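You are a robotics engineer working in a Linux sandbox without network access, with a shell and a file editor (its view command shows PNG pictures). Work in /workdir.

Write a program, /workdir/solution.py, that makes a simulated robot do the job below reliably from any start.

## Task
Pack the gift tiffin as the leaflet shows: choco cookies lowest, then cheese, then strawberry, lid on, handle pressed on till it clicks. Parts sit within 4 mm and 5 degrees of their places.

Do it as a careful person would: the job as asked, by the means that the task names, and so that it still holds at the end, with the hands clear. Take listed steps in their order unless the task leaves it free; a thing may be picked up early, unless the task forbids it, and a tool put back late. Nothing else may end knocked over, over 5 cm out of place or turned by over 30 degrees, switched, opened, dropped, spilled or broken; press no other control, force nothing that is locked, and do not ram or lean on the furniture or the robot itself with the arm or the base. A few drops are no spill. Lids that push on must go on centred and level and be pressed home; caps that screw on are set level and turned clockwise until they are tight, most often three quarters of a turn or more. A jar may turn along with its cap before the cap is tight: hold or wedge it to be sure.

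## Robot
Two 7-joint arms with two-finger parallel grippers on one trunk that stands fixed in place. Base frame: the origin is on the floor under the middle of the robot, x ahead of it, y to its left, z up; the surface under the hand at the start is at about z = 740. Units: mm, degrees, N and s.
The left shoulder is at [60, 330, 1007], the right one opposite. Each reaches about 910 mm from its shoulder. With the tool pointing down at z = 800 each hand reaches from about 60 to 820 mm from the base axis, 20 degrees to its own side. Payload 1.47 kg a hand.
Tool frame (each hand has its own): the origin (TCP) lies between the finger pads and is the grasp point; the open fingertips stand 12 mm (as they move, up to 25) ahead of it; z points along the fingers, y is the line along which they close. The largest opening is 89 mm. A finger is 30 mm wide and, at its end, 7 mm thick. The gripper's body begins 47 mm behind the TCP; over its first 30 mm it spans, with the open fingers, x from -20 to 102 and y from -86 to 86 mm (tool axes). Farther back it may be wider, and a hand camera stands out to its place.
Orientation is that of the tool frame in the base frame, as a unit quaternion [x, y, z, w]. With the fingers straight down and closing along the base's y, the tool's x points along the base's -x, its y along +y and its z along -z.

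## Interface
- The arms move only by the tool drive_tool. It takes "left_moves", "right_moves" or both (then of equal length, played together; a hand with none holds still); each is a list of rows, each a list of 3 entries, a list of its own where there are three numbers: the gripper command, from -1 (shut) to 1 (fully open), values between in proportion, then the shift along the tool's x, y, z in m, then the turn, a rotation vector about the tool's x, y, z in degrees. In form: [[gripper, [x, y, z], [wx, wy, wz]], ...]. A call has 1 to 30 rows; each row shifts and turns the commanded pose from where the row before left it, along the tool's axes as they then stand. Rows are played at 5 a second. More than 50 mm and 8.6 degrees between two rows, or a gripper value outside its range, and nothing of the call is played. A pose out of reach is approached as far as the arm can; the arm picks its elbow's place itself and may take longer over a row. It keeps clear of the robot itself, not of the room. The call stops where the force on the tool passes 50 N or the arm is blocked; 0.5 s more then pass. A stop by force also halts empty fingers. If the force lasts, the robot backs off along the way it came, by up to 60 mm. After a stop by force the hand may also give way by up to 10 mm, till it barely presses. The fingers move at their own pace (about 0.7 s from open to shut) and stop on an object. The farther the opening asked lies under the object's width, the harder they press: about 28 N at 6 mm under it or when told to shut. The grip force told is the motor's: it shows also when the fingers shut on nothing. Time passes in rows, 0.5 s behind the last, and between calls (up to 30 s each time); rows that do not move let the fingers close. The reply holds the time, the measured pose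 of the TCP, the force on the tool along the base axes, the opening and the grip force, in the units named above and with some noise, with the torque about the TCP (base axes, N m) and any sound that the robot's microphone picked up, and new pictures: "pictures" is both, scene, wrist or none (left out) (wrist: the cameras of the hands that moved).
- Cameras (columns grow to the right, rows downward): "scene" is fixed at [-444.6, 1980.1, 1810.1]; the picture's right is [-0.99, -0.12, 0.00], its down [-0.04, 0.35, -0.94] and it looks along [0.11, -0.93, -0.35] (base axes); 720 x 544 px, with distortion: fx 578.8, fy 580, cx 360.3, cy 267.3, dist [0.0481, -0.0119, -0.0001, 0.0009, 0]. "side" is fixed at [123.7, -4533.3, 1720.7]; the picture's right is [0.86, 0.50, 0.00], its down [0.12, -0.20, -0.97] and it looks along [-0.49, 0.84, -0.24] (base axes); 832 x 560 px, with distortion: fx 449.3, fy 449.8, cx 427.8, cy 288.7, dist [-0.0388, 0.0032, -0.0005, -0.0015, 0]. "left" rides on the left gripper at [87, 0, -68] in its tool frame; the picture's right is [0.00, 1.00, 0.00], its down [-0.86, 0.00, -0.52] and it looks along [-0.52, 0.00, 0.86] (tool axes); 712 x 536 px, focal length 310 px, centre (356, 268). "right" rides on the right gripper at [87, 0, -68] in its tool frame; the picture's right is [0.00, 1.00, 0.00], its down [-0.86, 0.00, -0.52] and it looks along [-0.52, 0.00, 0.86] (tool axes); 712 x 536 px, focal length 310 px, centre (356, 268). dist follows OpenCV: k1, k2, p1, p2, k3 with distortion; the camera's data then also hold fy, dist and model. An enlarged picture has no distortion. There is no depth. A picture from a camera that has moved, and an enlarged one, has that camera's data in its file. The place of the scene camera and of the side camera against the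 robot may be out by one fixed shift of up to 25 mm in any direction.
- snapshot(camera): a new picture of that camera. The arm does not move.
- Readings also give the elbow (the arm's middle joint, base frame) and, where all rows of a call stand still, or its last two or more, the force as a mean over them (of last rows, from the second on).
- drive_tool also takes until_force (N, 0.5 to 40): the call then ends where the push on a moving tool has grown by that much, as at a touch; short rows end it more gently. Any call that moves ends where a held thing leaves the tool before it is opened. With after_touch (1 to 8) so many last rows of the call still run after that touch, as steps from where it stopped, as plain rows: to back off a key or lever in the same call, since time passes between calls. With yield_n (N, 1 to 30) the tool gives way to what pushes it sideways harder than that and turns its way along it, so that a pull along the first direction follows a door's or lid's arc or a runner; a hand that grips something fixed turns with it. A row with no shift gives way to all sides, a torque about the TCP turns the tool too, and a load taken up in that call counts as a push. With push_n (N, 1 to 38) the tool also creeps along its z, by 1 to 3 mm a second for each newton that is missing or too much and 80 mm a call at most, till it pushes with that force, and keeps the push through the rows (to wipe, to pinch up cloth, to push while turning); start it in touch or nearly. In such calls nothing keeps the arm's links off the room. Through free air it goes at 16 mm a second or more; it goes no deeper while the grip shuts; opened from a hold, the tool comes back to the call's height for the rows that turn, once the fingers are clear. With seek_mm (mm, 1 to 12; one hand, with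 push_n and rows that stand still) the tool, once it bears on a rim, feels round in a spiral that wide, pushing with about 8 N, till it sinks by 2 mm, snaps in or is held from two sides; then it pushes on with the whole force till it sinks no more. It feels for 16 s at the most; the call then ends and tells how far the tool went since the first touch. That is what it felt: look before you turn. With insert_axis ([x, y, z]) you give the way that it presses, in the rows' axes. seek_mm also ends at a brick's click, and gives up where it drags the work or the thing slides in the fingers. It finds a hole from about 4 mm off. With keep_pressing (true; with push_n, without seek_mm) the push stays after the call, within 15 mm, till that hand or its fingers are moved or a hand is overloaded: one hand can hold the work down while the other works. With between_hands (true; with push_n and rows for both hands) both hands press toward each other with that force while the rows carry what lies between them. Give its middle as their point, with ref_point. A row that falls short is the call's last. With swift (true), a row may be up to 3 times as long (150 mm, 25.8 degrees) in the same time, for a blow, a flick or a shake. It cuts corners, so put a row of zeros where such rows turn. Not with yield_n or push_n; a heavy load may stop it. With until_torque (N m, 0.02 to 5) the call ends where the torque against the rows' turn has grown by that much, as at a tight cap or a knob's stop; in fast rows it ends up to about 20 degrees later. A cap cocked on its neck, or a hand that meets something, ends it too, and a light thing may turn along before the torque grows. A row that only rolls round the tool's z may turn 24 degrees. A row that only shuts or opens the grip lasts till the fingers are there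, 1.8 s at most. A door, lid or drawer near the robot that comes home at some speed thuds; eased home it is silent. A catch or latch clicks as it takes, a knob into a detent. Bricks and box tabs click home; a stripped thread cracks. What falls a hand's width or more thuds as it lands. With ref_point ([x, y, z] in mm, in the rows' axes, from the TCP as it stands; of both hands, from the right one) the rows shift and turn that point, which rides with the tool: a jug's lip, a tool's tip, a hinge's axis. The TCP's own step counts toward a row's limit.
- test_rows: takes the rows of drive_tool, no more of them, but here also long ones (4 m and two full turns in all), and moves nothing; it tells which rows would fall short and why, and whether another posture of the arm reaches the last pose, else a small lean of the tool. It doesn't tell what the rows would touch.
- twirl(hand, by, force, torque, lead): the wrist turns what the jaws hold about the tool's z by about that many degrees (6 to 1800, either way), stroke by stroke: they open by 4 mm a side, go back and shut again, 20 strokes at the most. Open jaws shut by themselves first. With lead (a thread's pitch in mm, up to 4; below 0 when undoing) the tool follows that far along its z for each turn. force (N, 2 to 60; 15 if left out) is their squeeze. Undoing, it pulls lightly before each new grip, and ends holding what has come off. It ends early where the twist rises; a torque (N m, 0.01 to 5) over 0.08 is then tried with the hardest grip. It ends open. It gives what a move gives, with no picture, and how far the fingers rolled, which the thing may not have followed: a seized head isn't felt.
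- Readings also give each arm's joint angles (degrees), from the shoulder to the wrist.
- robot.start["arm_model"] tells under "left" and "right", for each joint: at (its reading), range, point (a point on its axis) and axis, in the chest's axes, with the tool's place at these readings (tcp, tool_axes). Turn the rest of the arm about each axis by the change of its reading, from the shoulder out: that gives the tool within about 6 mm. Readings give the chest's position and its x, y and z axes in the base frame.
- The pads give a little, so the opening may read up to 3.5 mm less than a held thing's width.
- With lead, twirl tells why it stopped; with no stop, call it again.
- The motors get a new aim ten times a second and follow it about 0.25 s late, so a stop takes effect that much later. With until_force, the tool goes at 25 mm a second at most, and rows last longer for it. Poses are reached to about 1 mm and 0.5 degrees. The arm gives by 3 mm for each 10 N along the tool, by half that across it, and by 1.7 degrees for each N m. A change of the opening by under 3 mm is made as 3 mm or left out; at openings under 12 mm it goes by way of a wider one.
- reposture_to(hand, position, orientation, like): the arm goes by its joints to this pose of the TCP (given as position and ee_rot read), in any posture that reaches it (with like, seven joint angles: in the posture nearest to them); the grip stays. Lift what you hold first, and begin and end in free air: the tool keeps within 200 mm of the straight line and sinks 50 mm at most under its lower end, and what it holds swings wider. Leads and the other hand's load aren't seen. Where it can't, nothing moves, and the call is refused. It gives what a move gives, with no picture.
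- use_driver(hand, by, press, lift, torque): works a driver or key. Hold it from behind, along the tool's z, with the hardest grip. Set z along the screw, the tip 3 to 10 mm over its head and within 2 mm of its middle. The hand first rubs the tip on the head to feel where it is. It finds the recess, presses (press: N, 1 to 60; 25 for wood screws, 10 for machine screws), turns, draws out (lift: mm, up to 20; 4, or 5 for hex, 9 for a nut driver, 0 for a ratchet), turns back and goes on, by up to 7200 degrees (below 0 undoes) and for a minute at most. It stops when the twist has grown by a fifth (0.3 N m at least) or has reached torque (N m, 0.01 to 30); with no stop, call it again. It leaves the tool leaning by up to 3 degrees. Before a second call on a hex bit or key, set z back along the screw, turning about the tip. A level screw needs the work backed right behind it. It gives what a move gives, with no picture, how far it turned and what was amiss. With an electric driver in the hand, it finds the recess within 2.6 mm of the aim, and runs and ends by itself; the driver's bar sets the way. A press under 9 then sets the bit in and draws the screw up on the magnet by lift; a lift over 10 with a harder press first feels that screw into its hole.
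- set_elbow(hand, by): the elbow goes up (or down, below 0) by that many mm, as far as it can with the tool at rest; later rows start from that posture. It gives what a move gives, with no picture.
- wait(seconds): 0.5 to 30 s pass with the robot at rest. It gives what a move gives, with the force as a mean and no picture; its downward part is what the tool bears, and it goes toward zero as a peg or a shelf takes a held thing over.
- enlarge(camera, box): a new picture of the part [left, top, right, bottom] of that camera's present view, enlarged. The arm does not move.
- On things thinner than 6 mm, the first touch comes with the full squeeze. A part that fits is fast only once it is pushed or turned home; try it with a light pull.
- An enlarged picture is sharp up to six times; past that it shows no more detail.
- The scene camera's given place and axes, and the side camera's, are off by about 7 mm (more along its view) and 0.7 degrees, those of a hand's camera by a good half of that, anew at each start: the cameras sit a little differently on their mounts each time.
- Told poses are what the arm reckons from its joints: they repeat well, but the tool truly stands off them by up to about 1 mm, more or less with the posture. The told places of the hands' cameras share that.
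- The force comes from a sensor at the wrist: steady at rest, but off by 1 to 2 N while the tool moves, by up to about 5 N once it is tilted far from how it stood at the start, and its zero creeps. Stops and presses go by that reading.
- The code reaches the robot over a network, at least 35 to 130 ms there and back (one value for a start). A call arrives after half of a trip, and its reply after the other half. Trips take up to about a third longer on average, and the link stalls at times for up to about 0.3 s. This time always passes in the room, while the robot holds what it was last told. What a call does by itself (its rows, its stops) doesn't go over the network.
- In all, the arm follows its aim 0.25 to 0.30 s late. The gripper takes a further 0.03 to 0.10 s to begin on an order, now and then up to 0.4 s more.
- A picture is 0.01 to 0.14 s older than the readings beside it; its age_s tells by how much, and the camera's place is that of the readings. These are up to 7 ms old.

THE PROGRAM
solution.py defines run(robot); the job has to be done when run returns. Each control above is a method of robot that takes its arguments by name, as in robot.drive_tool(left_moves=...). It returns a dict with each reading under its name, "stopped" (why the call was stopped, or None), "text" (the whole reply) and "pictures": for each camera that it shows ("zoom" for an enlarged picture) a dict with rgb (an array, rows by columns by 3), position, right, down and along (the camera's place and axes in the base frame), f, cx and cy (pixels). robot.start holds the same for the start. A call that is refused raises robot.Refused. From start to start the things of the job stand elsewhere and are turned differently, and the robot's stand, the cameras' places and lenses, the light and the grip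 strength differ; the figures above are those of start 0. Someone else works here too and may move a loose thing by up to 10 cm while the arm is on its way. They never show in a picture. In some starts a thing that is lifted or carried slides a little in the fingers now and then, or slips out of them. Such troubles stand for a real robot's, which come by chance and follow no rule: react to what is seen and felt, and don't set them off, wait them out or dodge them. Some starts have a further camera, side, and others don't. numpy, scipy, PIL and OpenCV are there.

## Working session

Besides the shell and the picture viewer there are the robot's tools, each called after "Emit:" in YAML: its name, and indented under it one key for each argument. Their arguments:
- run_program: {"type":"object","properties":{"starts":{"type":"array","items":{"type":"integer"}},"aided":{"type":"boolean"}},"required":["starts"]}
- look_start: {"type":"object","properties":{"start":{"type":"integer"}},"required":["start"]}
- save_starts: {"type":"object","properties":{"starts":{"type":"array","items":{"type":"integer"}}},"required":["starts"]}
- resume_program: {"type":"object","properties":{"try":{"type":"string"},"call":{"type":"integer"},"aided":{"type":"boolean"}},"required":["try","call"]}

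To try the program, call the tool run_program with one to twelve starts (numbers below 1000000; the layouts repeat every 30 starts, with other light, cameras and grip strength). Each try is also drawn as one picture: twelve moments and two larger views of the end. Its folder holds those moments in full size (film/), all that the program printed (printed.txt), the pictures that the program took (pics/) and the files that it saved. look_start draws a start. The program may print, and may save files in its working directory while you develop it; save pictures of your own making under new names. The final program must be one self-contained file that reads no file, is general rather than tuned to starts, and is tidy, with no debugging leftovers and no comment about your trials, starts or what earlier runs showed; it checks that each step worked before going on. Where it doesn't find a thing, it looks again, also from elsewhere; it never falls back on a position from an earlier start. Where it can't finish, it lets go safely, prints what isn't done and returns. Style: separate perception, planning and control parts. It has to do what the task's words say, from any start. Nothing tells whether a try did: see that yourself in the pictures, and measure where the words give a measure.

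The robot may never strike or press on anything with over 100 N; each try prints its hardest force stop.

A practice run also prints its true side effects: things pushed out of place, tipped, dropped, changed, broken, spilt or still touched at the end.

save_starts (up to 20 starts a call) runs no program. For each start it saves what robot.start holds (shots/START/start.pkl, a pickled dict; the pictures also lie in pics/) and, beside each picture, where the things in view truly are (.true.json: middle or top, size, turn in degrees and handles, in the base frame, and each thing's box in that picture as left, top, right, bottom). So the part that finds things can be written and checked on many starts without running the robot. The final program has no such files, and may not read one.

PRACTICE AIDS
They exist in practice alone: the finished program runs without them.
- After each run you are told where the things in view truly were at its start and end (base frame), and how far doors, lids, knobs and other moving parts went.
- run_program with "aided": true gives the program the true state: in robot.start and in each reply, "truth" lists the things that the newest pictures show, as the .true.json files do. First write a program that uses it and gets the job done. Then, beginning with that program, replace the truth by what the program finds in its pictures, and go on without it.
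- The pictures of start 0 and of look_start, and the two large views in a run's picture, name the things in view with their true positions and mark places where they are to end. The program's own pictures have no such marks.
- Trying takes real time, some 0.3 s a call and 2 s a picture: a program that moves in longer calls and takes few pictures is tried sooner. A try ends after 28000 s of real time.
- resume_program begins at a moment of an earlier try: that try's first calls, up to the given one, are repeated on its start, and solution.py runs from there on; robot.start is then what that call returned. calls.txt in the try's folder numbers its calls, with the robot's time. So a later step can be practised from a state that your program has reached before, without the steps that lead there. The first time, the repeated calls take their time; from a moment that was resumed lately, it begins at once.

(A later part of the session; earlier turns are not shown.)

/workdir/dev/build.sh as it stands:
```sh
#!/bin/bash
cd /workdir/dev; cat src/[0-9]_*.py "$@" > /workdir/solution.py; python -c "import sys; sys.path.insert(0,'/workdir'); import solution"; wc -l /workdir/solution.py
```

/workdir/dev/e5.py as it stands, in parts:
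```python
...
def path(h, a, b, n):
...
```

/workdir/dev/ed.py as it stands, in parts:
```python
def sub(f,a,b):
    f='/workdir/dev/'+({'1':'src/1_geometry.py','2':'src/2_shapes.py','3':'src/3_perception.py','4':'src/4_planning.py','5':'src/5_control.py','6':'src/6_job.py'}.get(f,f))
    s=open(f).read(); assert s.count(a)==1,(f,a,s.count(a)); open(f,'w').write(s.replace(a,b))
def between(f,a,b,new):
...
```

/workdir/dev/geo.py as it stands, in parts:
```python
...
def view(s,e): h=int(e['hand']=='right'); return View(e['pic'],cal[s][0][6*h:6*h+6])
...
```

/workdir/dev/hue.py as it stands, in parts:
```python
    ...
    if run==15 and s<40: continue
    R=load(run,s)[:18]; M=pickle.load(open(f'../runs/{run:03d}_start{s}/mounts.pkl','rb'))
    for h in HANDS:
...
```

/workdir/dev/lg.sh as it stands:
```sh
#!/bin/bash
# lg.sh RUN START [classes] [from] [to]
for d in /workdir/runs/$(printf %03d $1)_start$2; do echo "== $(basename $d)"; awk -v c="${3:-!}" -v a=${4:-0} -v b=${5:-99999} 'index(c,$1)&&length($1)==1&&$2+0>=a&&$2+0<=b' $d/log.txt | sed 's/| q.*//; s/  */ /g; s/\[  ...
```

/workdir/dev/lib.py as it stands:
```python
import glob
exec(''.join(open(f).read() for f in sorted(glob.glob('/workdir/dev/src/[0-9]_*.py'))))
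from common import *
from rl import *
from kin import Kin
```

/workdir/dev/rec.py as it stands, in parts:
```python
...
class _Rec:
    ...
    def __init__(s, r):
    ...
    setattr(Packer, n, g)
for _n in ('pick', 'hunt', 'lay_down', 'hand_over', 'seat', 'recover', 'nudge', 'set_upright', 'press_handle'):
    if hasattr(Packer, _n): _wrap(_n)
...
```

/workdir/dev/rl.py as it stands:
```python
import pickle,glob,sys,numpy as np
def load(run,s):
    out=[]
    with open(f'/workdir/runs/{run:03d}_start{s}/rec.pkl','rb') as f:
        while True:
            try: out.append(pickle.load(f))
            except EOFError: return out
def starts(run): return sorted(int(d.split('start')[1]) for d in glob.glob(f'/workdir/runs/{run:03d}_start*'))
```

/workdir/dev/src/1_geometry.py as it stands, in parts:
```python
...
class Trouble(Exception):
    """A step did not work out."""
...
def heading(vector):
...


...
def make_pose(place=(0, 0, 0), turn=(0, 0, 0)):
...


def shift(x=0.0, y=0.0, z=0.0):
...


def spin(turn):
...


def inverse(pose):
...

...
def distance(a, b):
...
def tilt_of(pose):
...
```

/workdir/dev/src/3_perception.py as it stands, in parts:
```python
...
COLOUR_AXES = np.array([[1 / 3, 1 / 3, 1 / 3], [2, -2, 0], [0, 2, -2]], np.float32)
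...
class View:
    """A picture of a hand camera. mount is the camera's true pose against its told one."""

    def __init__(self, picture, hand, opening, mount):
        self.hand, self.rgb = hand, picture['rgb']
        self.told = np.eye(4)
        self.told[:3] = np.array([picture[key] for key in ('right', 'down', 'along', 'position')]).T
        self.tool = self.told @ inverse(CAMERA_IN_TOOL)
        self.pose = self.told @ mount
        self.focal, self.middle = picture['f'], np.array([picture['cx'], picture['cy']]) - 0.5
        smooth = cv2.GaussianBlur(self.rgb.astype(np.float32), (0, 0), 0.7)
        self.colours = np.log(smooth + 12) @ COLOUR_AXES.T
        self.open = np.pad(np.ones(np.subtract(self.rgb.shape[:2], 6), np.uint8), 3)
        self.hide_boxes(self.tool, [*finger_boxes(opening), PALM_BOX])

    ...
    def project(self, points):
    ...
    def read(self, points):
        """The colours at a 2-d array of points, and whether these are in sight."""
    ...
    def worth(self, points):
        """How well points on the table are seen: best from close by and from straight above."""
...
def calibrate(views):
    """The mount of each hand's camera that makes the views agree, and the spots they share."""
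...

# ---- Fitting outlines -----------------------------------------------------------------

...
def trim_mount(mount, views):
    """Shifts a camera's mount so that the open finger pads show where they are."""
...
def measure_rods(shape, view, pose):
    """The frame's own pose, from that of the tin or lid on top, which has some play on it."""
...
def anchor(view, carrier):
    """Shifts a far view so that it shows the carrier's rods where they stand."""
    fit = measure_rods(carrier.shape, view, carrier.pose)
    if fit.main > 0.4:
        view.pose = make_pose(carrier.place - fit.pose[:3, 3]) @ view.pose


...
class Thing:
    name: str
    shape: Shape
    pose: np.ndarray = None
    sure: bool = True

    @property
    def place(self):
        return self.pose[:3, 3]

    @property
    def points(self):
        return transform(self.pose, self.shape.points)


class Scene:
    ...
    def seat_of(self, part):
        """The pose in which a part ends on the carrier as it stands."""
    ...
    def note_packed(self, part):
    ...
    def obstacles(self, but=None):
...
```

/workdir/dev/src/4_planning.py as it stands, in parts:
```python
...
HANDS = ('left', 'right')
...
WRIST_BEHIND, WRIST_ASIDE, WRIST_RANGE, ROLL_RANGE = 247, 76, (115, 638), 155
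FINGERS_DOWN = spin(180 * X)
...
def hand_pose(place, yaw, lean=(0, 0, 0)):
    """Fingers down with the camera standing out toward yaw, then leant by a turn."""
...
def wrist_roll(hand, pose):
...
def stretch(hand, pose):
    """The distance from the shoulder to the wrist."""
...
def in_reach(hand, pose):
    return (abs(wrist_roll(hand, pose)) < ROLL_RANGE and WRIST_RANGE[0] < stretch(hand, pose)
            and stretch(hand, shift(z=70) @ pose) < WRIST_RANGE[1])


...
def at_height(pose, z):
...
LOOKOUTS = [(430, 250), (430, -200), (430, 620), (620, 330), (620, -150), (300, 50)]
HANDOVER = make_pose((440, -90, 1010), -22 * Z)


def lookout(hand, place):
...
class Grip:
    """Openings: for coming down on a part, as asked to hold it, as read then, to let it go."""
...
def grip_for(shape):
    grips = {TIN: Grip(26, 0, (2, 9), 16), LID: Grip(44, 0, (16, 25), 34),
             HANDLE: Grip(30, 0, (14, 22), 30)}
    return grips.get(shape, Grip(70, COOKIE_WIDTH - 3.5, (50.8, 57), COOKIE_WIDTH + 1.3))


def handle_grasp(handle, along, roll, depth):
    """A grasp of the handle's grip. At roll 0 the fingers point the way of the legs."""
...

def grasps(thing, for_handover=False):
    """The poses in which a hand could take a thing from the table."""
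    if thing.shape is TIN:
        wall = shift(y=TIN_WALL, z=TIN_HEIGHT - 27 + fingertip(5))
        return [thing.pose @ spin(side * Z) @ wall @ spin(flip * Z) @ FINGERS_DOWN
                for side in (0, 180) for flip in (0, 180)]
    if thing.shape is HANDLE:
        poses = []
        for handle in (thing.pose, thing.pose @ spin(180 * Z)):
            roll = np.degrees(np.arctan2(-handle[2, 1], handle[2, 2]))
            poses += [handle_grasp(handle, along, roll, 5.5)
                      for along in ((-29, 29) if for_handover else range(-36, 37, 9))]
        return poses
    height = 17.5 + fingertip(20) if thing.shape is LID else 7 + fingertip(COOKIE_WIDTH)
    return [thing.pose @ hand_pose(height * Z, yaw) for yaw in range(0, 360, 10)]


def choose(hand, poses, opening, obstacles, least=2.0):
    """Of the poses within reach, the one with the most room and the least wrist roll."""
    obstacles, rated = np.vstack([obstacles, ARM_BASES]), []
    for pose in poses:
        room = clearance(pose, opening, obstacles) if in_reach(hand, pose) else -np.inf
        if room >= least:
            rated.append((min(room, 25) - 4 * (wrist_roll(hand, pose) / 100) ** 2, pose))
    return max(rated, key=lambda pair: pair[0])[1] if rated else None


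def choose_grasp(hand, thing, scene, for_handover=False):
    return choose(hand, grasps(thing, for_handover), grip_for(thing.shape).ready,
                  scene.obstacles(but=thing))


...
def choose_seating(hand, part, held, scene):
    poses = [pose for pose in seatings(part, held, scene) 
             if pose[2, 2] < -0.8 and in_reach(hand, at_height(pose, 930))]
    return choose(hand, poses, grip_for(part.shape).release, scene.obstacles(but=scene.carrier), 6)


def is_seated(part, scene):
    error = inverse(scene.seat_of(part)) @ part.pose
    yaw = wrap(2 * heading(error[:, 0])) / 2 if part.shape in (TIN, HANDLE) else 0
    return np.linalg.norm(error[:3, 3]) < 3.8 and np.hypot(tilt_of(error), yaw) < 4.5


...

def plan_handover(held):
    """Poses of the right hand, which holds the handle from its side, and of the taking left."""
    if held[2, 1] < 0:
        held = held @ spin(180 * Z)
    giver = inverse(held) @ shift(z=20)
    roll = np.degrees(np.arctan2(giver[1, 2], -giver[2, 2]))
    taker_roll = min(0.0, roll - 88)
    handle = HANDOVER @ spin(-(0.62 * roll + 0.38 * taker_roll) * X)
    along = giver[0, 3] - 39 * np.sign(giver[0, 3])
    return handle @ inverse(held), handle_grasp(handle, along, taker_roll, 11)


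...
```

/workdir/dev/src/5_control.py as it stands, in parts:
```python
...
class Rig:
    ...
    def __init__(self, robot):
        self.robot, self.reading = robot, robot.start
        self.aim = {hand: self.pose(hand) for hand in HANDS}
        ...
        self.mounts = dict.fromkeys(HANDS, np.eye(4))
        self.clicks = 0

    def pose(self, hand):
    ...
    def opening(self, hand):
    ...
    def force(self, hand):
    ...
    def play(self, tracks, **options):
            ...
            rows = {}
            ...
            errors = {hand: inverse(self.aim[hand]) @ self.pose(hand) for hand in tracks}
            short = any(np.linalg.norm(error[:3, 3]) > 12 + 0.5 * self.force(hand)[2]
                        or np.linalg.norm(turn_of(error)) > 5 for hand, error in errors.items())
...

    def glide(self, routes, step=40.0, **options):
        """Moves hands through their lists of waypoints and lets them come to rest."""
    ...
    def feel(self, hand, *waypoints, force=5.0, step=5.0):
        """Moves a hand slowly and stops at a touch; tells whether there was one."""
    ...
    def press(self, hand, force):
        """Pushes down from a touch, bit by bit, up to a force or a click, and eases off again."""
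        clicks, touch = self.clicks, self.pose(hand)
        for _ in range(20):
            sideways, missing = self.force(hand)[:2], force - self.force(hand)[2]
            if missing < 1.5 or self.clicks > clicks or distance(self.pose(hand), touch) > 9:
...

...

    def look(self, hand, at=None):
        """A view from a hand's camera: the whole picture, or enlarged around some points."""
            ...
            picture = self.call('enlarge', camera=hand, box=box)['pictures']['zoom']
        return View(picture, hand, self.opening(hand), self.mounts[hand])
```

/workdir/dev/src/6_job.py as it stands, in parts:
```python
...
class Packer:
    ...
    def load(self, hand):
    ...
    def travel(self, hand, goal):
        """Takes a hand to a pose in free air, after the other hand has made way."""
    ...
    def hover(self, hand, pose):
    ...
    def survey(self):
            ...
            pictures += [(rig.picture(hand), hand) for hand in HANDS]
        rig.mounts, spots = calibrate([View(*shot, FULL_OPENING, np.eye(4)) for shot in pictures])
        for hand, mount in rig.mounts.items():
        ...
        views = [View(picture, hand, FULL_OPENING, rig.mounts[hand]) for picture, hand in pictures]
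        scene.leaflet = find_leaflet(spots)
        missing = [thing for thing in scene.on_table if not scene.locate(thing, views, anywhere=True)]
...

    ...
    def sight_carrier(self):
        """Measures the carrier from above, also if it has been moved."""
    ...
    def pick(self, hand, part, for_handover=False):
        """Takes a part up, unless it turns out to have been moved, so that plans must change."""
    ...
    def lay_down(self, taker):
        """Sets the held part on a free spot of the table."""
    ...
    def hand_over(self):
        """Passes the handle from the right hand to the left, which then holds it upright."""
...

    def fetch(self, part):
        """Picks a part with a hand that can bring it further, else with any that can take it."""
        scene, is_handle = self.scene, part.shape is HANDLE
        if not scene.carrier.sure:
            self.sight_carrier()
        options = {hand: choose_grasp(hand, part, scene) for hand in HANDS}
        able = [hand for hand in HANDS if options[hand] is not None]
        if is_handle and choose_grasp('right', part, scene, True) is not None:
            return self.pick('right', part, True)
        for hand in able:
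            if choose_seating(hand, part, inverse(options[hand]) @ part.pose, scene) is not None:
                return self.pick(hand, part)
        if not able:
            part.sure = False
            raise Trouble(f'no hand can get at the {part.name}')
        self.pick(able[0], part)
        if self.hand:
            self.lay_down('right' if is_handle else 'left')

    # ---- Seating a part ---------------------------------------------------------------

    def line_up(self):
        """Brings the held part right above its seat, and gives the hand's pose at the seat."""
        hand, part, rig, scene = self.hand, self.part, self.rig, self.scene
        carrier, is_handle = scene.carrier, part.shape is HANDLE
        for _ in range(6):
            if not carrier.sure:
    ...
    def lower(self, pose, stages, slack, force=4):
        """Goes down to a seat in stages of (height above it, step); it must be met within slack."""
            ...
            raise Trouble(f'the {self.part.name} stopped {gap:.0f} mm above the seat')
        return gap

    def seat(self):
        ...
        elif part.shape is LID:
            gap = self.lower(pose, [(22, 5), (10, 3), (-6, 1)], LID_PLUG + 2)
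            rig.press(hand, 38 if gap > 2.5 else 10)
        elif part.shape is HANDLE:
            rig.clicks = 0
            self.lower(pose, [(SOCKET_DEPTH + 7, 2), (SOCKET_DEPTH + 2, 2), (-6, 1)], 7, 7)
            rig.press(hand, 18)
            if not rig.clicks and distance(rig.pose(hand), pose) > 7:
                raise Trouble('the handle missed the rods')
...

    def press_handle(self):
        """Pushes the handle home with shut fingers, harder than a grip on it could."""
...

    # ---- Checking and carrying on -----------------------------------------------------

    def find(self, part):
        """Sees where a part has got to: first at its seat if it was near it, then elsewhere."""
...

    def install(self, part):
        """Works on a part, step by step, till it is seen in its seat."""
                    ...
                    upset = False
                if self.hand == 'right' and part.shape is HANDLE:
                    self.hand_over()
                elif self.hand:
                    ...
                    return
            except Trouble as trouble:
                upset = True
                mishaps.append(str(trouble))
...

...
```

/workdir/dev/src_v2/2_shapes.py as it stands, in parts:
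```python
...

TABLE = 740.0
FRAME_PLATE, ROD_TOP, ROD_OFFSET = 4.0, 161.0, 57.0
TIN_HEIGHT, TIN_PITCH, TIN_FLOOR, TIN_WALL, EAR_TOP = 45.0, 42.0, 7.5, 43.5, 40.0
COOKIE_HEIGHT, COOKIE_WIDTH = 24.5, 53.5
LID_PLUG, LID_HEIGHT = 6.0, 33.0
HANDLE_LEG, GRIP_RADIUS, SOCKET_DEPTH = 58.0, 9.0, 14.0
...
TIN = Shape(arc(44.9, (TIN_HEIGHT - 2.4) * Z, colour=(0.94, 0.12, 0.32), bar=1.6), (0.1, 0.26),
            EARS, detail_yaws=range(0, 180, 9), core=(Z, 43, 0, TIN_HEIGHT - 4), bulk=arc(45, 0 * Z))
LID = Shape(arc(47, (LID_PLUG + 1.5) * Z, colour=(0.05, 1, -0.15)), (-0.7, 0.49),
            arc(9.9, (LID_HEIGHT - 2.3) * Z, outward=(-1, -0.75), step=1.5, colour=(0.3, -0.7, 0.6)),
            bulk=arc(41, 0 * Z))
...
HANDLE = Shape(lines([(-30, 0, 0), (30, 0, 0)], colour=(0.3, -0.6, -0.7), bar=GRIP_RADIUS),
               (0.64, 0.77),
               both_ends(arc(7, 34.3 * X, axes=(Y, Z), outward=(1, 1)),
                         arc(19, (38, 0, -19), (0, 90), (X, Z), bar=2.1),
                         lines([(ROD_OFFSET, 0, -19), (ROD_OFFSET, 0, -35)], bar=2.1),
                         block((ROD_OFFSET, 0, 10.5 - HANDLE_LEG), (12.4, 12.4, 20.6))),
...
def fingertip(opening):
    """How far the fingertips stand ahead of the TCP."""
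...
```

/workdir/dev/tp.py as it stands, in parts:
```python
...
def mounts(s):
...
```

```bash
cd /workdir/dev; cat > /tmp/e.py <<'E'
import sys; sys.path.insert(0,'/workdir/dev')
from ed import *
sub('3','''    def __init__(self, picture, hand, opening, mount):''','''    def __init__(self, picture, hand, opening, mount, cast=0):''')
sub('3',"np.log(smooth + 12) @ COLOUR_AXES.T\n","np.log(smooth + 12) @ COLOUR_AXES.T - np.float32(cast)\n")
sub('3','''# ---- Fitting outlines''','''def colour_cast(views):
    """How a camera's colours are off, going by the table's."""
    grid = np.mgrid[250:650:10, -300:600:10, TABLE:TABLE + 1].T[0]
    hues = np.vstack([colours[in_sight] for colours, in_sight in (view.read(grid) for view in views)])
    return np.r_[0, np.clip(np.median(hues, axis=0)[1:] - TABLE_HUE, -0.25, 0.25)]


# ---- Fitting outlines''')
sub('2','TABLE = 740.0\n','TABLE, TABLE_HUE = 740.0, (0.21, 0.32)\n')
sub('3','''    fit = measure_rods(carrier.shape, view, carrier.pose)
    if fit.main > 0.4:''','''    fit = max((measure_rods(carrier.shape, view, shift(*side * view.pose[:2, 0]) @ carrier.pose)
               for side in (-3, -1.5, 0, 1.5, 3)), key=lambda fit: fit.score)
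    if fit.main > 0.4:''')
sub('3','''    sure: bool = True
''','''    sure: bool = True
    pressed: bool = False
''')
sub('5','''        self.clicks = 0
''','''        self.casts = dict.fromkeys(HANDS, 0)
        self.clicks = 0
''')
sub('5','''        return View(picture, hand, self.opening(hand), self.mounts[hand])
''','''        return self.view(picture, hand)
''')
sub('5','''    def look(self, hand, at=None):''','''    def view(self, picture, hand):
        return View(picture, hand, self.opening(hand), self.mounts[hand], self.casts[hand])

    def look(self, hand, at=None):''')
sub('5',"> 12 + 0.5 * self.force(hand)[2]","> 12 + abs(self.force(hand)[2])")
sub('5',"for _ in range(20):\n            sideways","for _ in range(24):\n            sideways")
between('6',"        rig.mounts, spots = calibrate(","        scene.leaflet = find_leaflet",'''        rig.mounts, spots = calibrate([rig.view(*shot) for shot in pictures])
        for hand in HANDS:
            own = [rig.view(*shot) for shot in pictures if shot[1] == hand]
            rig.casts[hand] = colour_cast(own)
            rig.mounts[hand] = trim_mount(rig.mounts[hand], own)
        views = [rig.view(*shot) for shot in pictures]
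''')
# spare grasps
between('4','def grasps(thing, for_handover=False):','def choose(hand','''def wall_grasps(tin, turns):
    """Grasps of a tin's wall, at turns from the middle between its ears."""
    wall = shift(y=TIN_WALL, z=TIN_HEIGHT - 27 + fingertip(5))
    return [tin @ spin((side + turn) * Z) @ wall @ spin(flip * Z) @ FINGERS_DOWN
            for side, flip, turn in itertools.product((0, 180), (0, 180), turns)]


def grasps(thing, for_handover=False):
    """The poses in which a hand could take a thing up, in groups from best to makeshift."""
    if thing.shape is TIN:
        return [wall_grasps(thing.pose, [0]), wall_grasps(thing.pose, range(-50, 51, 20))]
    if thing.shape is HANDLE:
        ends, anywhere, sockets = [], [], []
        for handle in (thing.pose, thing.pose @ spin(180 * Z)):
            roll = np.degrees(np.arctan2(-handle[2, 1], handle[2, 2]))
            ends += [handle_grasp(handle, along, roll, 5.5) for along in (-GRIP_END, GRIP_END)]
            anywhere += [handle_grasp(handle, along, roll, 5.5) for along in range(-36, 37, 9)]
            socket = handle @ make_pose((ROD_OFFSET, 0, 11 - HANDLE_LEG), np.copysign(90, roll) * X)
            sockets += [socket @ hand_pose((fingertip(12) - 2) * Z, yaw) for yaw in (90, 270)]
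        return [ends] if for_handover else [anywhere, sockets]
    height = 17.5 + fingertip(20) if thing.shape is LID else 7 + fingertip(COOKIE_WIDTH)
    return [[thing.pose @ hand_pose(height * Z, yaw) for yaw in range(0, 360, 10)]]


''')
sub('4','''    return choose(hand, grasps(thing, for_handover), grip_for(thing.shape).ready,
                  scene.obstacles(but=thing))
''','''    for poses in grasps(thing, for_handover):
        grasp = choose(hand, poses, grip_for(thing.shape).ready, scene.obstacles(but=thing))
        if grasp is not None:
            return grasp
    return None
''')
sub('4','''    poses = [pose for pose in seatings(part, held, scene) 
             if pose[2, 2] < -0.8 and in_reach(hand, at_height(pose, 930))]''','''    poses = [pose for pose in seatings(part, held, scene) if in_reach(hand, at_height(pose, 930))]''')
sub('4','''    return (abs(wrist_roll(hand, pose)) < ROLL_RANGE and WRIST_RANGE[0] < stretch(hand, pose)
''','''    return (pose[2, 2] < -0.75 and abs(wrist_roll(hand, pose)) < ROLL_RANGE
            and WRIST_RANGE[0] < stretch(hand, pose)
''')
sub('4',"HANDLE: Grip(30, 0, (14, 22), 30)","HANDLE: Grip(30, 0, (9, 22), 30)")
sub('4',"HANDOVER = make_pose((440, -90, 1010), -22 * Z)\n","HANDOVER = make_pose((440, -90, 1010), -22 * Z)\nGRIP_END = 29\n")
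sub('4','''def plan_handover(held):''','''def suits_handover(held):
    """Whether the handle is held at an end of its grip, so that a second hand has room."""
    return abs(held[0, 0]) > 0.9 and abs(inverse(held)[0, 3]) > GRIP_END - 12


def plan_handover(held):''')
sub('4','''def is_seated(part, scene):''','''def is_seated(part, scene, slack=3.8):''')
sub('4',"< 3.8 and np.hypot(tilt_of(error), yaw) < 4.5","< slack and np.hypot(tilt_of(error), yaw) < 1.2 * slack")
between('6','    def fetch(self, part):','    # ---- Seating a part','''    def fetch(self, part):
        """Picks a part with a hand that can bring it further, else with any that can take it."""
        scene = self.scene
        if not scene.carrier.sure:
            self.sight_carrier()
        if part.shape is HANDLE and choose_grasp('right', part, scene, True) is not None:
            self.pick('right', part, True)
            return
        options = {hand: choose_grasp(hand, part, scene) for hand in HANDS}
        holds = {hand: inverse(grasp) @ part.pose for hand, grasp in options.items() if grasp is not None}
        if not holds:
            part.sure = False
            raise Trouble(f'no hand could get at the {part.name}')
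        self.pick(min(holds, key=lambda hand: choose_seating(hand, part, holds[hand], scene) is None), part)

    def bring_further(self):
        if choose_seating(self.hand, self.part, self.held, self.scene) is not None:
            self.seat()
        elif self.part.shape is not HANDLE:
            self.lay_down('left')
        elif self.hand == 'right' and suits_handover(self.held):
            self.hand_over()
        else:
            self.lay_down('right')

''')
sub('6','''                self.lay_down('right' if is_handle else 'left')
                raise Trouble(f'the {part.name} had to be taken anew')
''','''                raise Trouble(f'the {part.name} could not be seated as held')
''')
sub('6','''            gap = self.lower(pose, [(22, 5), (10, 3), (-6, 1)], LID_PLUG + 2)
            rig.press(hand, 38 if gap > 2.5 else 10)
''','''            self.lower(pose, [(22, 5), (10, 3), (-6, 1)], LID_PLUG + 2)
            rig.press(hand, 39)
            part.pressed = True
''')
sub('6','''            if not rig.clicks and distance(rig.pose(hand), pose) > 7:''','''            part.pressed = rig.clicks > 0
            if not part.pressed and distance(rig.pose(hand), pose) > 7:''')
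sub('6',"        return gap\n","")
between('6','    def press_handle(self):','    # ---- Checking and carrying on','''    def touch_top(self, part):
        """Sets the shut fingers of the left hand on the top of a part in the carrier."""
        rig, top = self.rig, choose_touch(part, self.scene)
        rig.asked['left'], part.sure = 0, False
        self.travel('left', at_height(top, TABLE + ROD_TOP + 100))
        if (rig.feel('left', shift(z=8) @ top)
                or not rig.feel('left', shift(z=-7) @ top, force=2.5, step=0.6)):
            raise Trouble(f'the fingers missed the top of the {part.name}')

    def push_home(self, part):
        """Pushes on the lid or the handle from above, harder than a grip on it could."""
        rig = self.rig
        self.touch_top(part)
        rig.press('left', 43)
        rig.glide({'left': [shift(z=30) @ rig.aim['left']]}, 5)
        part.pressed = part.shape is LID or rig.clicks > 0
        if not part.pressed:
            raise Trouble('the handle did not click')

    def nudge(self, part):
        """Drags cookies to the middle of their tin with a light touch."""
        rig, way = self.rig, (self.scene.seat_of(part) - part.pose)[:2, 3]
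        self.touch_top(part)
        touch = rig.aim['left']
        rig.glide({'left': [shift(z=-2) @ touch, shift(*way, -2) @ touch, shift(*way, 3) @ touch]}, 1)
        rig.glide({'left': [self.hover('left', rig.aim['left'])]}, 10)

''')
sub('4','''def is_seated(''','''def choose_touch(part, scene):
    """The pose in which the left hand's shut fingers just meet the top of a part."""
    top = {LID: LID_HEIGHT, HANDLE: GRIP_RADIUS}.get(part.shape, COOKIE_TOP)
    turns = range(0, 360, 180 if part.shape is HANDLE else 5)
    poses = [hand_pose(part.place + (top + fingertip(0)) * Z, heading(part.pose[:, 0]) + turn)
             for turn in turns]
    pose = choose('left', poses, 0, scene.obstacles(but=part))
    if pose is None:
        raise Trouble(f'the top of the {part.name} was out of reach')
    return pose


def is_seated(''')
sub('2',"COOKIE_HEIGHT, COOKIE_WIDTH = 24.5, 53.5","COOKIE_HEIGHT, COOKIE_TOP, COOKIE_WIDTH = 24.5, 27.5, 53.5")
between('6',"                if self.hand == 'right' and part.shape is HANDLE:\n                    self.hand_over()","            except Trouble as trouble:\n                upset",'''                if self.advance(part):
                    return
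''')
sub('6','''    def install(self, part):''','''    def advance(self, part):
        """Takes the next step with a part; tells whether it was seen to be home."""
        scene, push_fit = self.scene, part.shape in (LID, HANDLE)
        if self.hand:
            self.bring_further()
        elif not part.sure:
            self.find(part)
        elif is_seated(part, scene) and (part.pressed or not push_fit):
            scene.note_packed(part)
        elif push_fit and is_seated(part, scene, 7):
            self.push_home(part)
        elif part in scene.cookies and is_seated(part, scene, 20):
            self.nudge(part)
        else:
            self.fetch(part)
        return part not in scene.on_table and not self.hand

    def install(self, part):''')
sub('rec.py',"'press_handle')","'push_home')")
E
python3 /tmp/e.py; ./build.sh rec.py; cat > inj1.py <<'E'

# dev: release the cookies off centre
_seatings = seatings
def seatings(part, held, scene):
    poses = _seatings(part, held, scene)
    return [p @ shift(x=4.5) for p in poses] if part in scene.cookies else poses
E
./build.sh rec.py inj1.py
```

```text
1629 /workdir/solution.py
1635 /workdir/solution.py
```

Emit:
run_program:
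  starts: [45,51]
  aided: true

```text
start 45: the program ran to its end; ended at 902 s after 399 calls; force stops 0; side effects: none; picture: runs/016_start45/film.png
truly, at the start (base frame, mm): tiffin carrier frame middle [427.0, -16.0, 820.0], turned -91.0 degrees; enamel tin middle [424.0, 266.0, 762.0], turned -76.0 degrees; choco cookie stack middle [559.0, -268.0, 754.0], turned 155.0 degrees; enamel tin middle [583.0, 274.0, 762.0], turned -101.0 degrees; cheese cookie stack middle [466.0, -221.0, 754.0], turned 12.0 degrees; enamel tin middle [564.0, 511.0, 762.0], turned 104.0 degrees; strawberry cookie stack middle [446.0, -344.0, 754.0], turned 91.0 degrees; enamel lid middle [642.0, 51.0, 756.0], turned 90.0 degrees; carrying handle middle [709.0, -192.0, 754.0], turned -82.0 degrees
truly, at the end (base frame, mm): tiffin carrier frame middle [427.0, -16.0, 820.0], turned -91.0 degrees; enamel tin middle [427.0, -17.0, 809.0], turned -91.0 degrees; choco cookie stack middle [428.0, -16.0, 766.0], turned -150.0 degrees; enamel tin middle [427.0, -16.0, 767.0], turned 89.0 degrees; cheese cookie stack middle [427.0, -16.0, 808.0], turned 3.0 degrees; enamel tin middle [427.0, -16.0, 851.0], turned -91.0 degrees; strawberry cookie stack middle [426.0, -17.0, 850.0], turned 174.0 degrees; enamel lid middle [426.0, -17.0, 884.0], turned 71.0 degrees; carrying handle middle [344.0, 117.0, 689.0], turned 174.0 degrees
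Not packed: handle. Stopped as the handle could not be found.
cpu 124

start 51: the program ran to its end; ended at 717 s after 336 calls; force stops 0; side effects: none; picture: runs/016_start51/film.png
truly, at the start (base frame, mm): tiffin carrier frame middle [611.0, 94.0, 820.0], turned 1.0 degrees; enamel tin middle [498.0, 260.0, 762.0], turned -40.0 degrees; choco cookie stack middle [639.0, -64.0, 754.0], turned 170.0 degrees; enamel tin middle [469.0, 429.0, 762.0], turned 169.0 degrees; cheese cookie stack middle [521.0, -68.0, 754.0], turned -172.0 degrees; enamel tin middle [447.0, 619.0, 762.0], turned 97.0 degrees; strawberry cookie stack middle [393.0, -129.0, 754.0], turned 74.0 degrees; enamel lid middle [420.0, -335.0, 756.0], turned -179.0 degrees; carrying handle middle [321.0, 5.0, 748.0], turned -108.0 degrees; handle rest middle [570.0, -200.0, 752.0], turned -90.0 degrees
truly, at the end (base frame, mm): tiffin carrier frame middle [612.0, 94.0, 820.0], turned 0.0 degrees; enamel tin middle [613.0, 94.0, 767.0], turned 1.0 degrees; choco cookie stack middle [610.0, 94.0, 766.0], turned -144.0 degrees; enamel tin middle [613.0, 93.0, 809.0], turned -180.0 degrees; cheese cookie stack middle [611.0, 94.0, 808.0], turned -161.0 degrees; enamel tin middle [613.0, 94.0, 851.0], turned 0.0 degrees; strawberry cookie stack middle [612.0, 93.0, 850.0], turned 123.0 degrees; enamel lid middle [612.0, 94.0, 884.0], turned -123.0 degrees; carrying handle middle [612.0, 94.0, 921.0], turned 0.0 degrees
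The tiffin is packed and its handle has clicked.
cpu 34
```

```bash
cd /workdir/dev; ./lg.sh 16 45 '!>' | cut -c1-150; grep -h "best find \(choco\|chee\|straw\)" ../runs/016*/log.txt | sed 's/  */ /g' ; ./lg.sh 16 45 '!>+.' 70 82 | cut -c1-120
```

```text
== 016_start45
> 19 pick left tin
> 27 seat
> 42 pick right choco cookies
> 51 seat
! 66 nudge choco cookies
> 75 pick left tin
> 83 seat
> 98 pick left cheese cookies
> 106 seat
! 120 nudge cheese cookies
> 129 pick left tin
! 133 locate tin True follow [595.1 569.4 740.] moved 68 ERR [-0.9 -1.6 0.5] yaw -0.1 tilt 0.0/0
! 133 TROUBLE the tin had moved
> 133 recover tin
! 135 hunt tin
! 139 locate tin True hunt [595.3 569.6 740.] moved 0 ERR [-0.7 -1.4 0.5] yaw 0.2 tilt 0.0/0
> 139 pick left tin
> 147 seat
> 163 pick right strawberry cookies
> 172 seat
! 193 nudge strawberry cookies
> 201 pick left lid
> 209 seat
> 238 pick right handle
! 247 held carrying 0.97 0.92 vis 0.55 hue 0.02 slid [1.8 0.4 -2.6] [-0.2 -0.1 -0.6] ERR [-0.3 -0. 0.9] yaw -0.0 tilt 97.3/97
! 247 lay_down right
! 256 hunt handle
! 293 TROUBLE the handle could not be found
> 293 recover handle
! 294 hunt handle
! 326 TROUBLE the handle could not be found
> 326 recover handle
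! 327 hunt handle
! 361 TROUBLE the handle could not be found
> 361 recover handle
! 362 hunt handle
! 396 TROUBLE the handle could not be found
> 396 recover handle
+ 66 best find choco 0.65 0.90 vis 0.72 hue 0.06 moved [ 0.9 5.9 -0.6] tilt 1.3 ERR [-1.3 0.7 -1.1] yaw 0.0 tilt 1.3/0
+ 74 best find choco 0.67 0.95 vis 0.71 hue 0.06 moved [ 0.3 0.3 -0.3] tilt 1.0 ERR [-1.9 0. -0.8] yaw 0.0 tilt 1.0/0
+ 120 best find cheese 0.85 0.93 vis 0.72 hue 0.03 moved [ 2.3 -4. 0.9] tilt 0.6 ERR [-1.6 0.1 0.4] yaw 0.0 tilt 0.6/0
+ 128 best find cheese 0.86 0.94 vis 0.72 hue 0.03 moved [-0.1 0.8 1.3] tilt 0.7 ERR [-1.1 0.6 0.8] yaw 0.0 tilt 0.7/0
+ 193 best find strawberry 0.89 0.90 vis 0.69 hue 0.01 moved [-0.5 6. -0. ] tilt 0.8 ERR [-1.7 0.9 -0.5] yaw 0.0 tilt 0.8/0
+ 200 best find strawberry 0.87 0.90 vis 0.72 hue 0.01 moved [-0.5 -1. 0.8] tilt 1.3 ERR [-0.3 0.1 0.3] yaw 0.0 tilt 1.3/0
+ 70 best find choco 0.75 0.92 vis 0.73 hue 0.07 moved [ 5.6 -0. 0.3] tilt 1.3 ERR [ 0.4 1.4 -0.2] yaw 0.0 tilt 1.3/0
+ 78 best find choco 0.65 0.93 vis 0.72 hue 0.06 moved [-1.1 0.3 0.4] tilt 0.1 ERR [-0.2 1. -0.1] yaw 0.0 tilt 0.1/0
+ 140 best find cheese 0.84 0.93 vis 0.71 hue 0.03 moved [ 3.7 -2.5 0.7] tilt 1.1 ERR [-0.1 1.4 0.2] yaw 0.0 tilt 1.1/0
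+ 148 best find cheese 0.86 0.93 vis 0.71 hue 0.03 moved [-0.7 -0.2 0. ] tilt 1.1 ERR [ 0.5 0.7 -0.5] yaw 0.0 tilt 1.1/0
+ 194 best find strawberry 0.93 0.91 vis 0.73 hue 0.04 moved [ 5.3 0.6 -0.4] tilt 0.2 ERR [ 0. 1. -0.9] yaw 0.0 tilt 0.2/0
+ 201 best find strawberry 0.93 0.93 vis 0.69 hue 0.04 moved [-0.2 0.3 -0.9] tilt 1.1 ERR [ 0.4 0.5 -1.4] yaw 0.0 tilt 1.1/0
== 016_start45
+ 70 t167 drive l n27 [426. -9.9 803.6] e [-0.9 -0.3 7.7] 0.3 F [0.1 -0.1 0.5] w 0.0 23.0 TOUCH 
. 71 t171 drive l n15 [424.6 -16. 806.7] e [-0.5 -0.2 0.1] 0.0 F [-0.1 0.2 -0.2] w 0.0 23.2 
. 72 t175 drive l n20 [425.7 -16.3 984.9] e [0.8 -0.5 -0.1] 0.0 F [-0.2 0. -0.3] w 0.0 23.1 
. 73 t177 drive l n6 [454.8 43.5 1039.] e [0.2 0.3 -0.3] 0.0 F [0. 0. -0.3] w 0.0 23.1 
+ 74 best find choco 0.67 0.95 vis 0.71 hue 0.06 moved [0.3 0.3 -0.3] tilt 1.0 ERR [-1.9 0. -0.8] yaw 0.0 tilt 1.0/0
+ 75 fit follow frame 0.96 0.78 vis 1.00 hue 0.01 moved [-0.9 1. -0.] ERR [-2. 1.5 -0.5] yaw 0.6 tilt 0.0/0
+ 75 fit measure_rods None 0.95 0.95 vis 1.00 hue 0.12 moved [0.5 -0.6 0.] ERR [-1.4 0.9 -0.5] yaw 0.8 tilt 0.0/0
> 75 pick left tin
. 76 t181 drive l n10 [381.4 255.5 985.] e [1. 0.3 0.] 0.3 F [0. -0.1 -0.1] w 88.8 0.1 
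+ 77 fit follow enamel tin 0.74 0.79 vis 1.00 hue 0.02 moved [-0.1 1.2 -0.] ERR [-1.4 0.7 0.5] yaw -0.3 tilt 0.0/0
. 78 t188 drive l n19 [380.8 256.5 827.5] e [0.5 0.1 -0.1] 0.3 F [0.1 0. -0.1] w 25.6 0.1 
+ 79 fit follow enamel tin 0.90 0.93 vis 0.87 hue 0.05 moved [0.1 0.2 -0.] ERR [-1.3 0.9 0.5] yaw -0.1 tilt 0.0/0
. 80 t192 drive l n18 [381.1 256.4 782.7] e [0.6 -0.1 0.1] 0.4 F [-0.1 0.1 -0.1] w 25.6 0.0 
. 81 t194 drive l n4 [381.2 256.4 782.8] e [0.7 -0.1 0.2] 0.4 F [0. 0. 0.] w 5.2 26.8 
. 82 t196 drive l n8 [381.1 256.8 853.2] e [0.6 0.3 0.6] 0.4 F [0. -0.2 -1.1] w 5.2 26.4 
```

```bash
cd /workdir/dev; ./lg.sh 16 45 '!>+.' 238 262 | cut -c1-150; python3 - <<'E'
from lib import *
R=load(16,45); ims=[]
for i in range(246,263):
    n,k,r=R[i]
    if n=='snapshot': ims.append(r['pictures'][k['camera']]['rgb']); print(i,[(t['centre'],t['yaw'],t['tilt']) for t in r['truth'] if 'carrying' in t['name']])
cv2.imwrite('/tmp/a.png',np.vstack([np.hstack(ims[0:2]),np.hstack(ims[2:4])])[...,::-1])
E
```

```text
== 016_start45
+ 238 fit follow frame 0.91 0.62 vis 1.00 hue 0.01 moved [-0.8 -1.4 0.] ERR [-2.9 -0.7 0.5] yaw -1.0 tilt 0.0/0
+ 238 fit measure_rods None 0.93 0.93 vis 1.00 hue 0.72 moved [0.7 0.4 -0.] ERR [-2.2 -0.4 0.5] yaw -1.3 tilt 0.0/0
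> 238 pick right handle
. 239 t521 drive l n17 [380.9 560.7 1100.2] e [0.9 0.7 0.2] 0.1 F [0.1 0.1 0.] w 34.5 0.1 
. 240 t526 drive r n20 [736.6 -247.9 984.5] e [0.6 -0.4 -0.5] 0.1 F [-0.1 -0.3 0.] w 88.4 0.0 
+ 241 fit follow carrying 0.71 0.77 vis 1.00 hue 0.12 moved [-1. 1.1 0.2] ERR [-1.3 1.4 -2.1] yaw -0.2 tilt 96.6/97
. 242 t533 drive r n20 [730.2 -249.9 815.8] e [-0.4 0.2 -1.6] 0.2 F [0.1 -0.3 0.2] w 29.6 0.0 
+ 243 fit follow carrying 0.67 0.83 vis 0.65 hue 0.04 moved [0.1 -0.2 1.4] ERR [-1.2 1.1 -0.3] yaw -0.4 tilt 97.4/97
. 244 t538 drive r n17 [734.7 -247.4 772.8] e [-0.1 -0.5 -1.2] 0.4 F [-0.1 -0.3 0.] w 29.6 0.0 
. 245 t539 drive r n4 [734.7 -247.4 772.9] e [-0.1 -0.5 -1.1] 0.4 F [0.1 -0.5 0.1] w 13.3 27.8 
. 246 t541 drive r n8 [734.3 -246.8 843.4] e [-0.5 0.1 -0.6] 0.3 F [0. -0.3 -0.4] w 13.3 27.7 
! 247 held carrying 0.97 0.92 vis 0.55 hue 0.02 slid [1.8 0.4 -2.6] [-0.2 -0.1 -0.6] ERR [-0.3 -0. 0.9] yaw -0.0 tilt 97.3/97
! 247 lay_down right
. 248 t548 drive r n26 [335.8 119.7 949.1] e [-0.9 -0.1 -0.9] 0.2 F [0.2 -0.3 -0.3] w 13.3 28.0 
+ 249 t549 set_e r n0 [335.9 119.6 948.9] e [-0.5 -0.2 -0.9] 0.4 F [0.2 -0.1 -0.5] w 13.3 28.2 
+ 250 held carrying 0.94 0.84 vis 0.53 hue 0.13 slid [0.1 -0. 0.1] [0.1 -0.3 0.] ERR [-0.2 0.1 0.4] yaw 0.3 tilt 89.7/90
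. 251 t550 drive r n5 [335.8 119.6 949.9] e [-0.8 -0.1 -0.3] 0.5 F [0.1 -0.1 -0.4] w 13.3 28.4 
. 252 t558 drive r n21 [336.1 120. 776.7] e [-0.5 0.3 -0.7] 0.1 F [0.2 0. -0.3] w 12.7 27.9 
+ 253 t562 drive r n13 [336.3 119.5 767.7] e [-0.3 -0.2 1.3] 0.1 F [0.1 -0.3 0.2] w 12.7 27.4 TOUCH 
. 254 t563 drive r n4 [336.3 119.5 767.7] e [-0. 0. 0.] 0.0 F [0.1 -0.2 0.1] w 30.4 0.0 
. 255 t565 drive r n7 [335.8 119.5 787.6] e [-0.6 0.2 -0.1] 0.0 F [0.2 -0.3 -0.1] w 30.4 0.0 
. 256 t567 drive r n6 [336.3 119.1 807.7] e [-0.1 -0.1 0.] 0.0 F [0. -0.1 0.] w 30.4 0.0 
! 256 hunt handle
. 257 t573 drive r n30 [396.5 -515.4 1076.6] e [-1.1 -0.8 0.3] 0.4 F [0.9 -1.2 0.5] w 30.4 0.0 
. 258 t575 drive r n4 [398.9 -540.1 1079.9] e [-1.1 -0.1 -0.1] 0.1 F [0.6 -0.7 0.3] w 30.4 0.0 
. 259 t579 drive l n18 [357.2 36.9 1047.7] e [-0.8 -0.3 0.5] 0.3 F [0.3 0.5 -0.1] w 34.5 0.1 
. 261 t581 drive l n7 [349.7 169.8 1047.4] e [-0.2 -0.1 0.2] 0.1 F [0.1 0.3 -0.2] w 34.5 0.1 
. 262 locate handle False hunt
247 [([709.0, -191.0, 825.0], -82.0, 97)]
250 [([279.0, 99.0, 929.0], 0.0, 90)]
260 [([344.0, 117.0, 689.0], 174.0, 117)]
262 [([344.0, 117.0, 689.0], 174.0, 117)]
```

View /tmp/a.png

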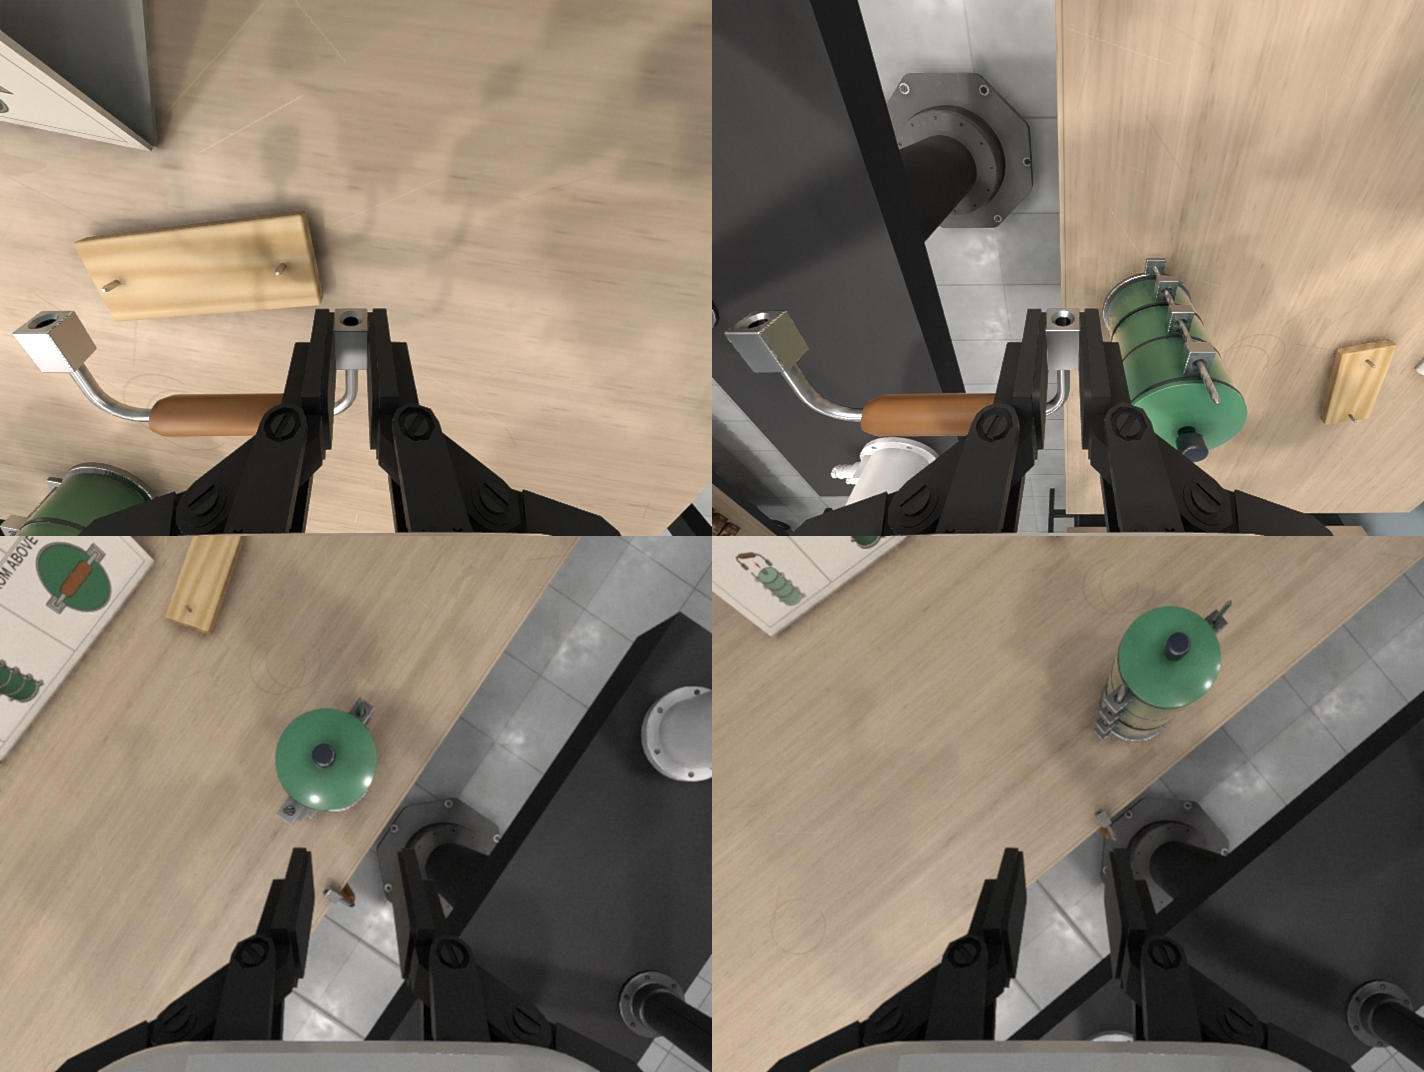

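```bash
cd /workdir/dev; cat common.py | head -40; cat tk.py; ls ../runs | tr '\n' ' ' | cut -c1-1500; cat > edge.py <<'E'
from lib import *
np.set_printoptions(suppress=True,precision=0,linewidth=200)
ims=[]
for run in (13,14,15):
  for s in starts(run):
    if run==15 and s<40: continue
    R=load(run,s)[:18]; M=pickle.load(open(f'../runs/{run:03d}_start{s}/mounts.pkl','rb'))
    V=[View(r['pictures'][k['camera']],k['camera'],89,M[k['camera']]) for n,k,r in R if n=='snapshot']
    g=np.mgrid[1200:50:-8,1100:-1000:-8,740:741][...,0].transpose(1,2,0)*1.
    tot=0;W=1e-6
    for v in V:
        p=v.project(g).astype(np.float32); c=cv2.remap(v.rgb,p,None,cv2.INTER_LINEAR); w=v.read(g)[1]*v.worth(g)**2
        tot=tot+c*w[...,None]; W=W+w
    im=(tot/W[...,None]).astype(np.uint8).copy(); cv2.putText(im,str(s),(2,12),0,.45,(255,0,0)); cv2.circle(im,((1100+90)//8,(1200-440)//8),3,(0,0,255),-1); ims.append(im)
ims+= [ims[0]*0]*(25-len(ims))
cv2.imwrite('/tmp/a.png',np.vstack([np.hstack(ims[i:i+5]) for i in range(0,25,5)])[...,::-1])
E
python3 edge.py
```

```text
import json,pickle,numpy as np
def truth(s):
    T={}
    for c in ['scene','left','right','side']:
        try: d=json.load(open(f'/workdir/shots/{s}/pics/000_{c}.true.json'))
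        except Exception: continue
        for t in d['things']:
            T[(t['name'],tuple(t['centre']))]=t
    return list(T.values())
def start(s): return pickle.load(open(f'/workdir/shots/{s}/start.pkl','rb'))
def proj(p,X):
    X=np.asarray(X,float)-np.asarray(p['position'])
    z=X@np.asarray(p['along'])
    return np.stack([p['cx']+p['f']*(X@np.asarray(p['right']))/z,p['cy']+p['f']*(X@np.asarray(p['down']))/z],-1)
import glob,cv2
np.set_printoptions(suppress=True,precision=2,linewidth=170)
def data(s,run='*'): return pickle.load(open(sorted(glob.glob(f'/workdir/runs/{run}_start{s}/data.pkl'))[-1],'rb'))
def sheet(ims,cols,scale=1.0,out='/workdir/dev/a.png'):
    ims=[cv2.resize(i if i.ndim==3 else cv2.cvtColor(i,cv2.COLOR_GRAY2RGB),None,fx=scale,fy=scale,interpolation=cv2.INTER_AREA if scale<1 else cv2.INTER_CUBIC) for i in ims]
    H=max(i.shape[0] for i in ims); W=max(i.shape[1] for i in ims)
    ims=[cv2.copyMakeBorder(i,0,H-i.shape[0],0,W-i.shape[1],0) for i in ims]
    while len(ims)%cols: ims.append(np.zeros_like(ims[0]))
    cv2.imwrite(out,np.vstack([np.hstack(ims[i:i+cols]) for i in range(0,len(ims),cols)])[...,::-1])
from lib import *
S=start(0); K={h:Kin(S,h) for h in HANDS}
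def go(h,poses):
    k=K[h]; q=k.q0.copy(); p,R,_,_=k.fk(q); cur=np.eye(4); cur[:3,:3]=R; cur[:3,3]=p
    roll=np.degrees(q[6])*(1 if h=='left' else -1)
    for g in poses:
        tr,roll=track(h,cur,g,roll,30); worst=0
        for t in tr: q,e=k.ik(t[:3,3],t[:3,:3],q); worst=max(worst,e)
        cur=g
    q2,e2=k.ik(g[:3,3],g[:3,:3],q,lift=.3)
    return np.degrees(q).round(),round(worst,3),k.fk(q)[2][3].round(),np.degrees(q2).round()
002_start1 004_start0 005_start0 006_start0 007_start28 008_start30 008_start31 008_start32 008_start33 008_start34 008_start35 008_start36 008_start37 008_start38 008_start39 008_start40 008_start41 009_start31 009_start33 010_start33 011_start30 011_start31 011_start32 011_start33 012_start30 012_start31 012_start32 012_start33 012_start34 012_start35 012_start36 012_start37 013_start32 013_start35 014_start31 014_start34 014_start37 014_start38 014_start39 014_start40 014_start41 014_start42 014_start43 014_start44 015_start37 015_start38 015_start45 015_start46 015_start47 015_start48 015_start49 015_start50 015_start51 015_start52 015_start53 015_start54 016_start45 016_start51 
```

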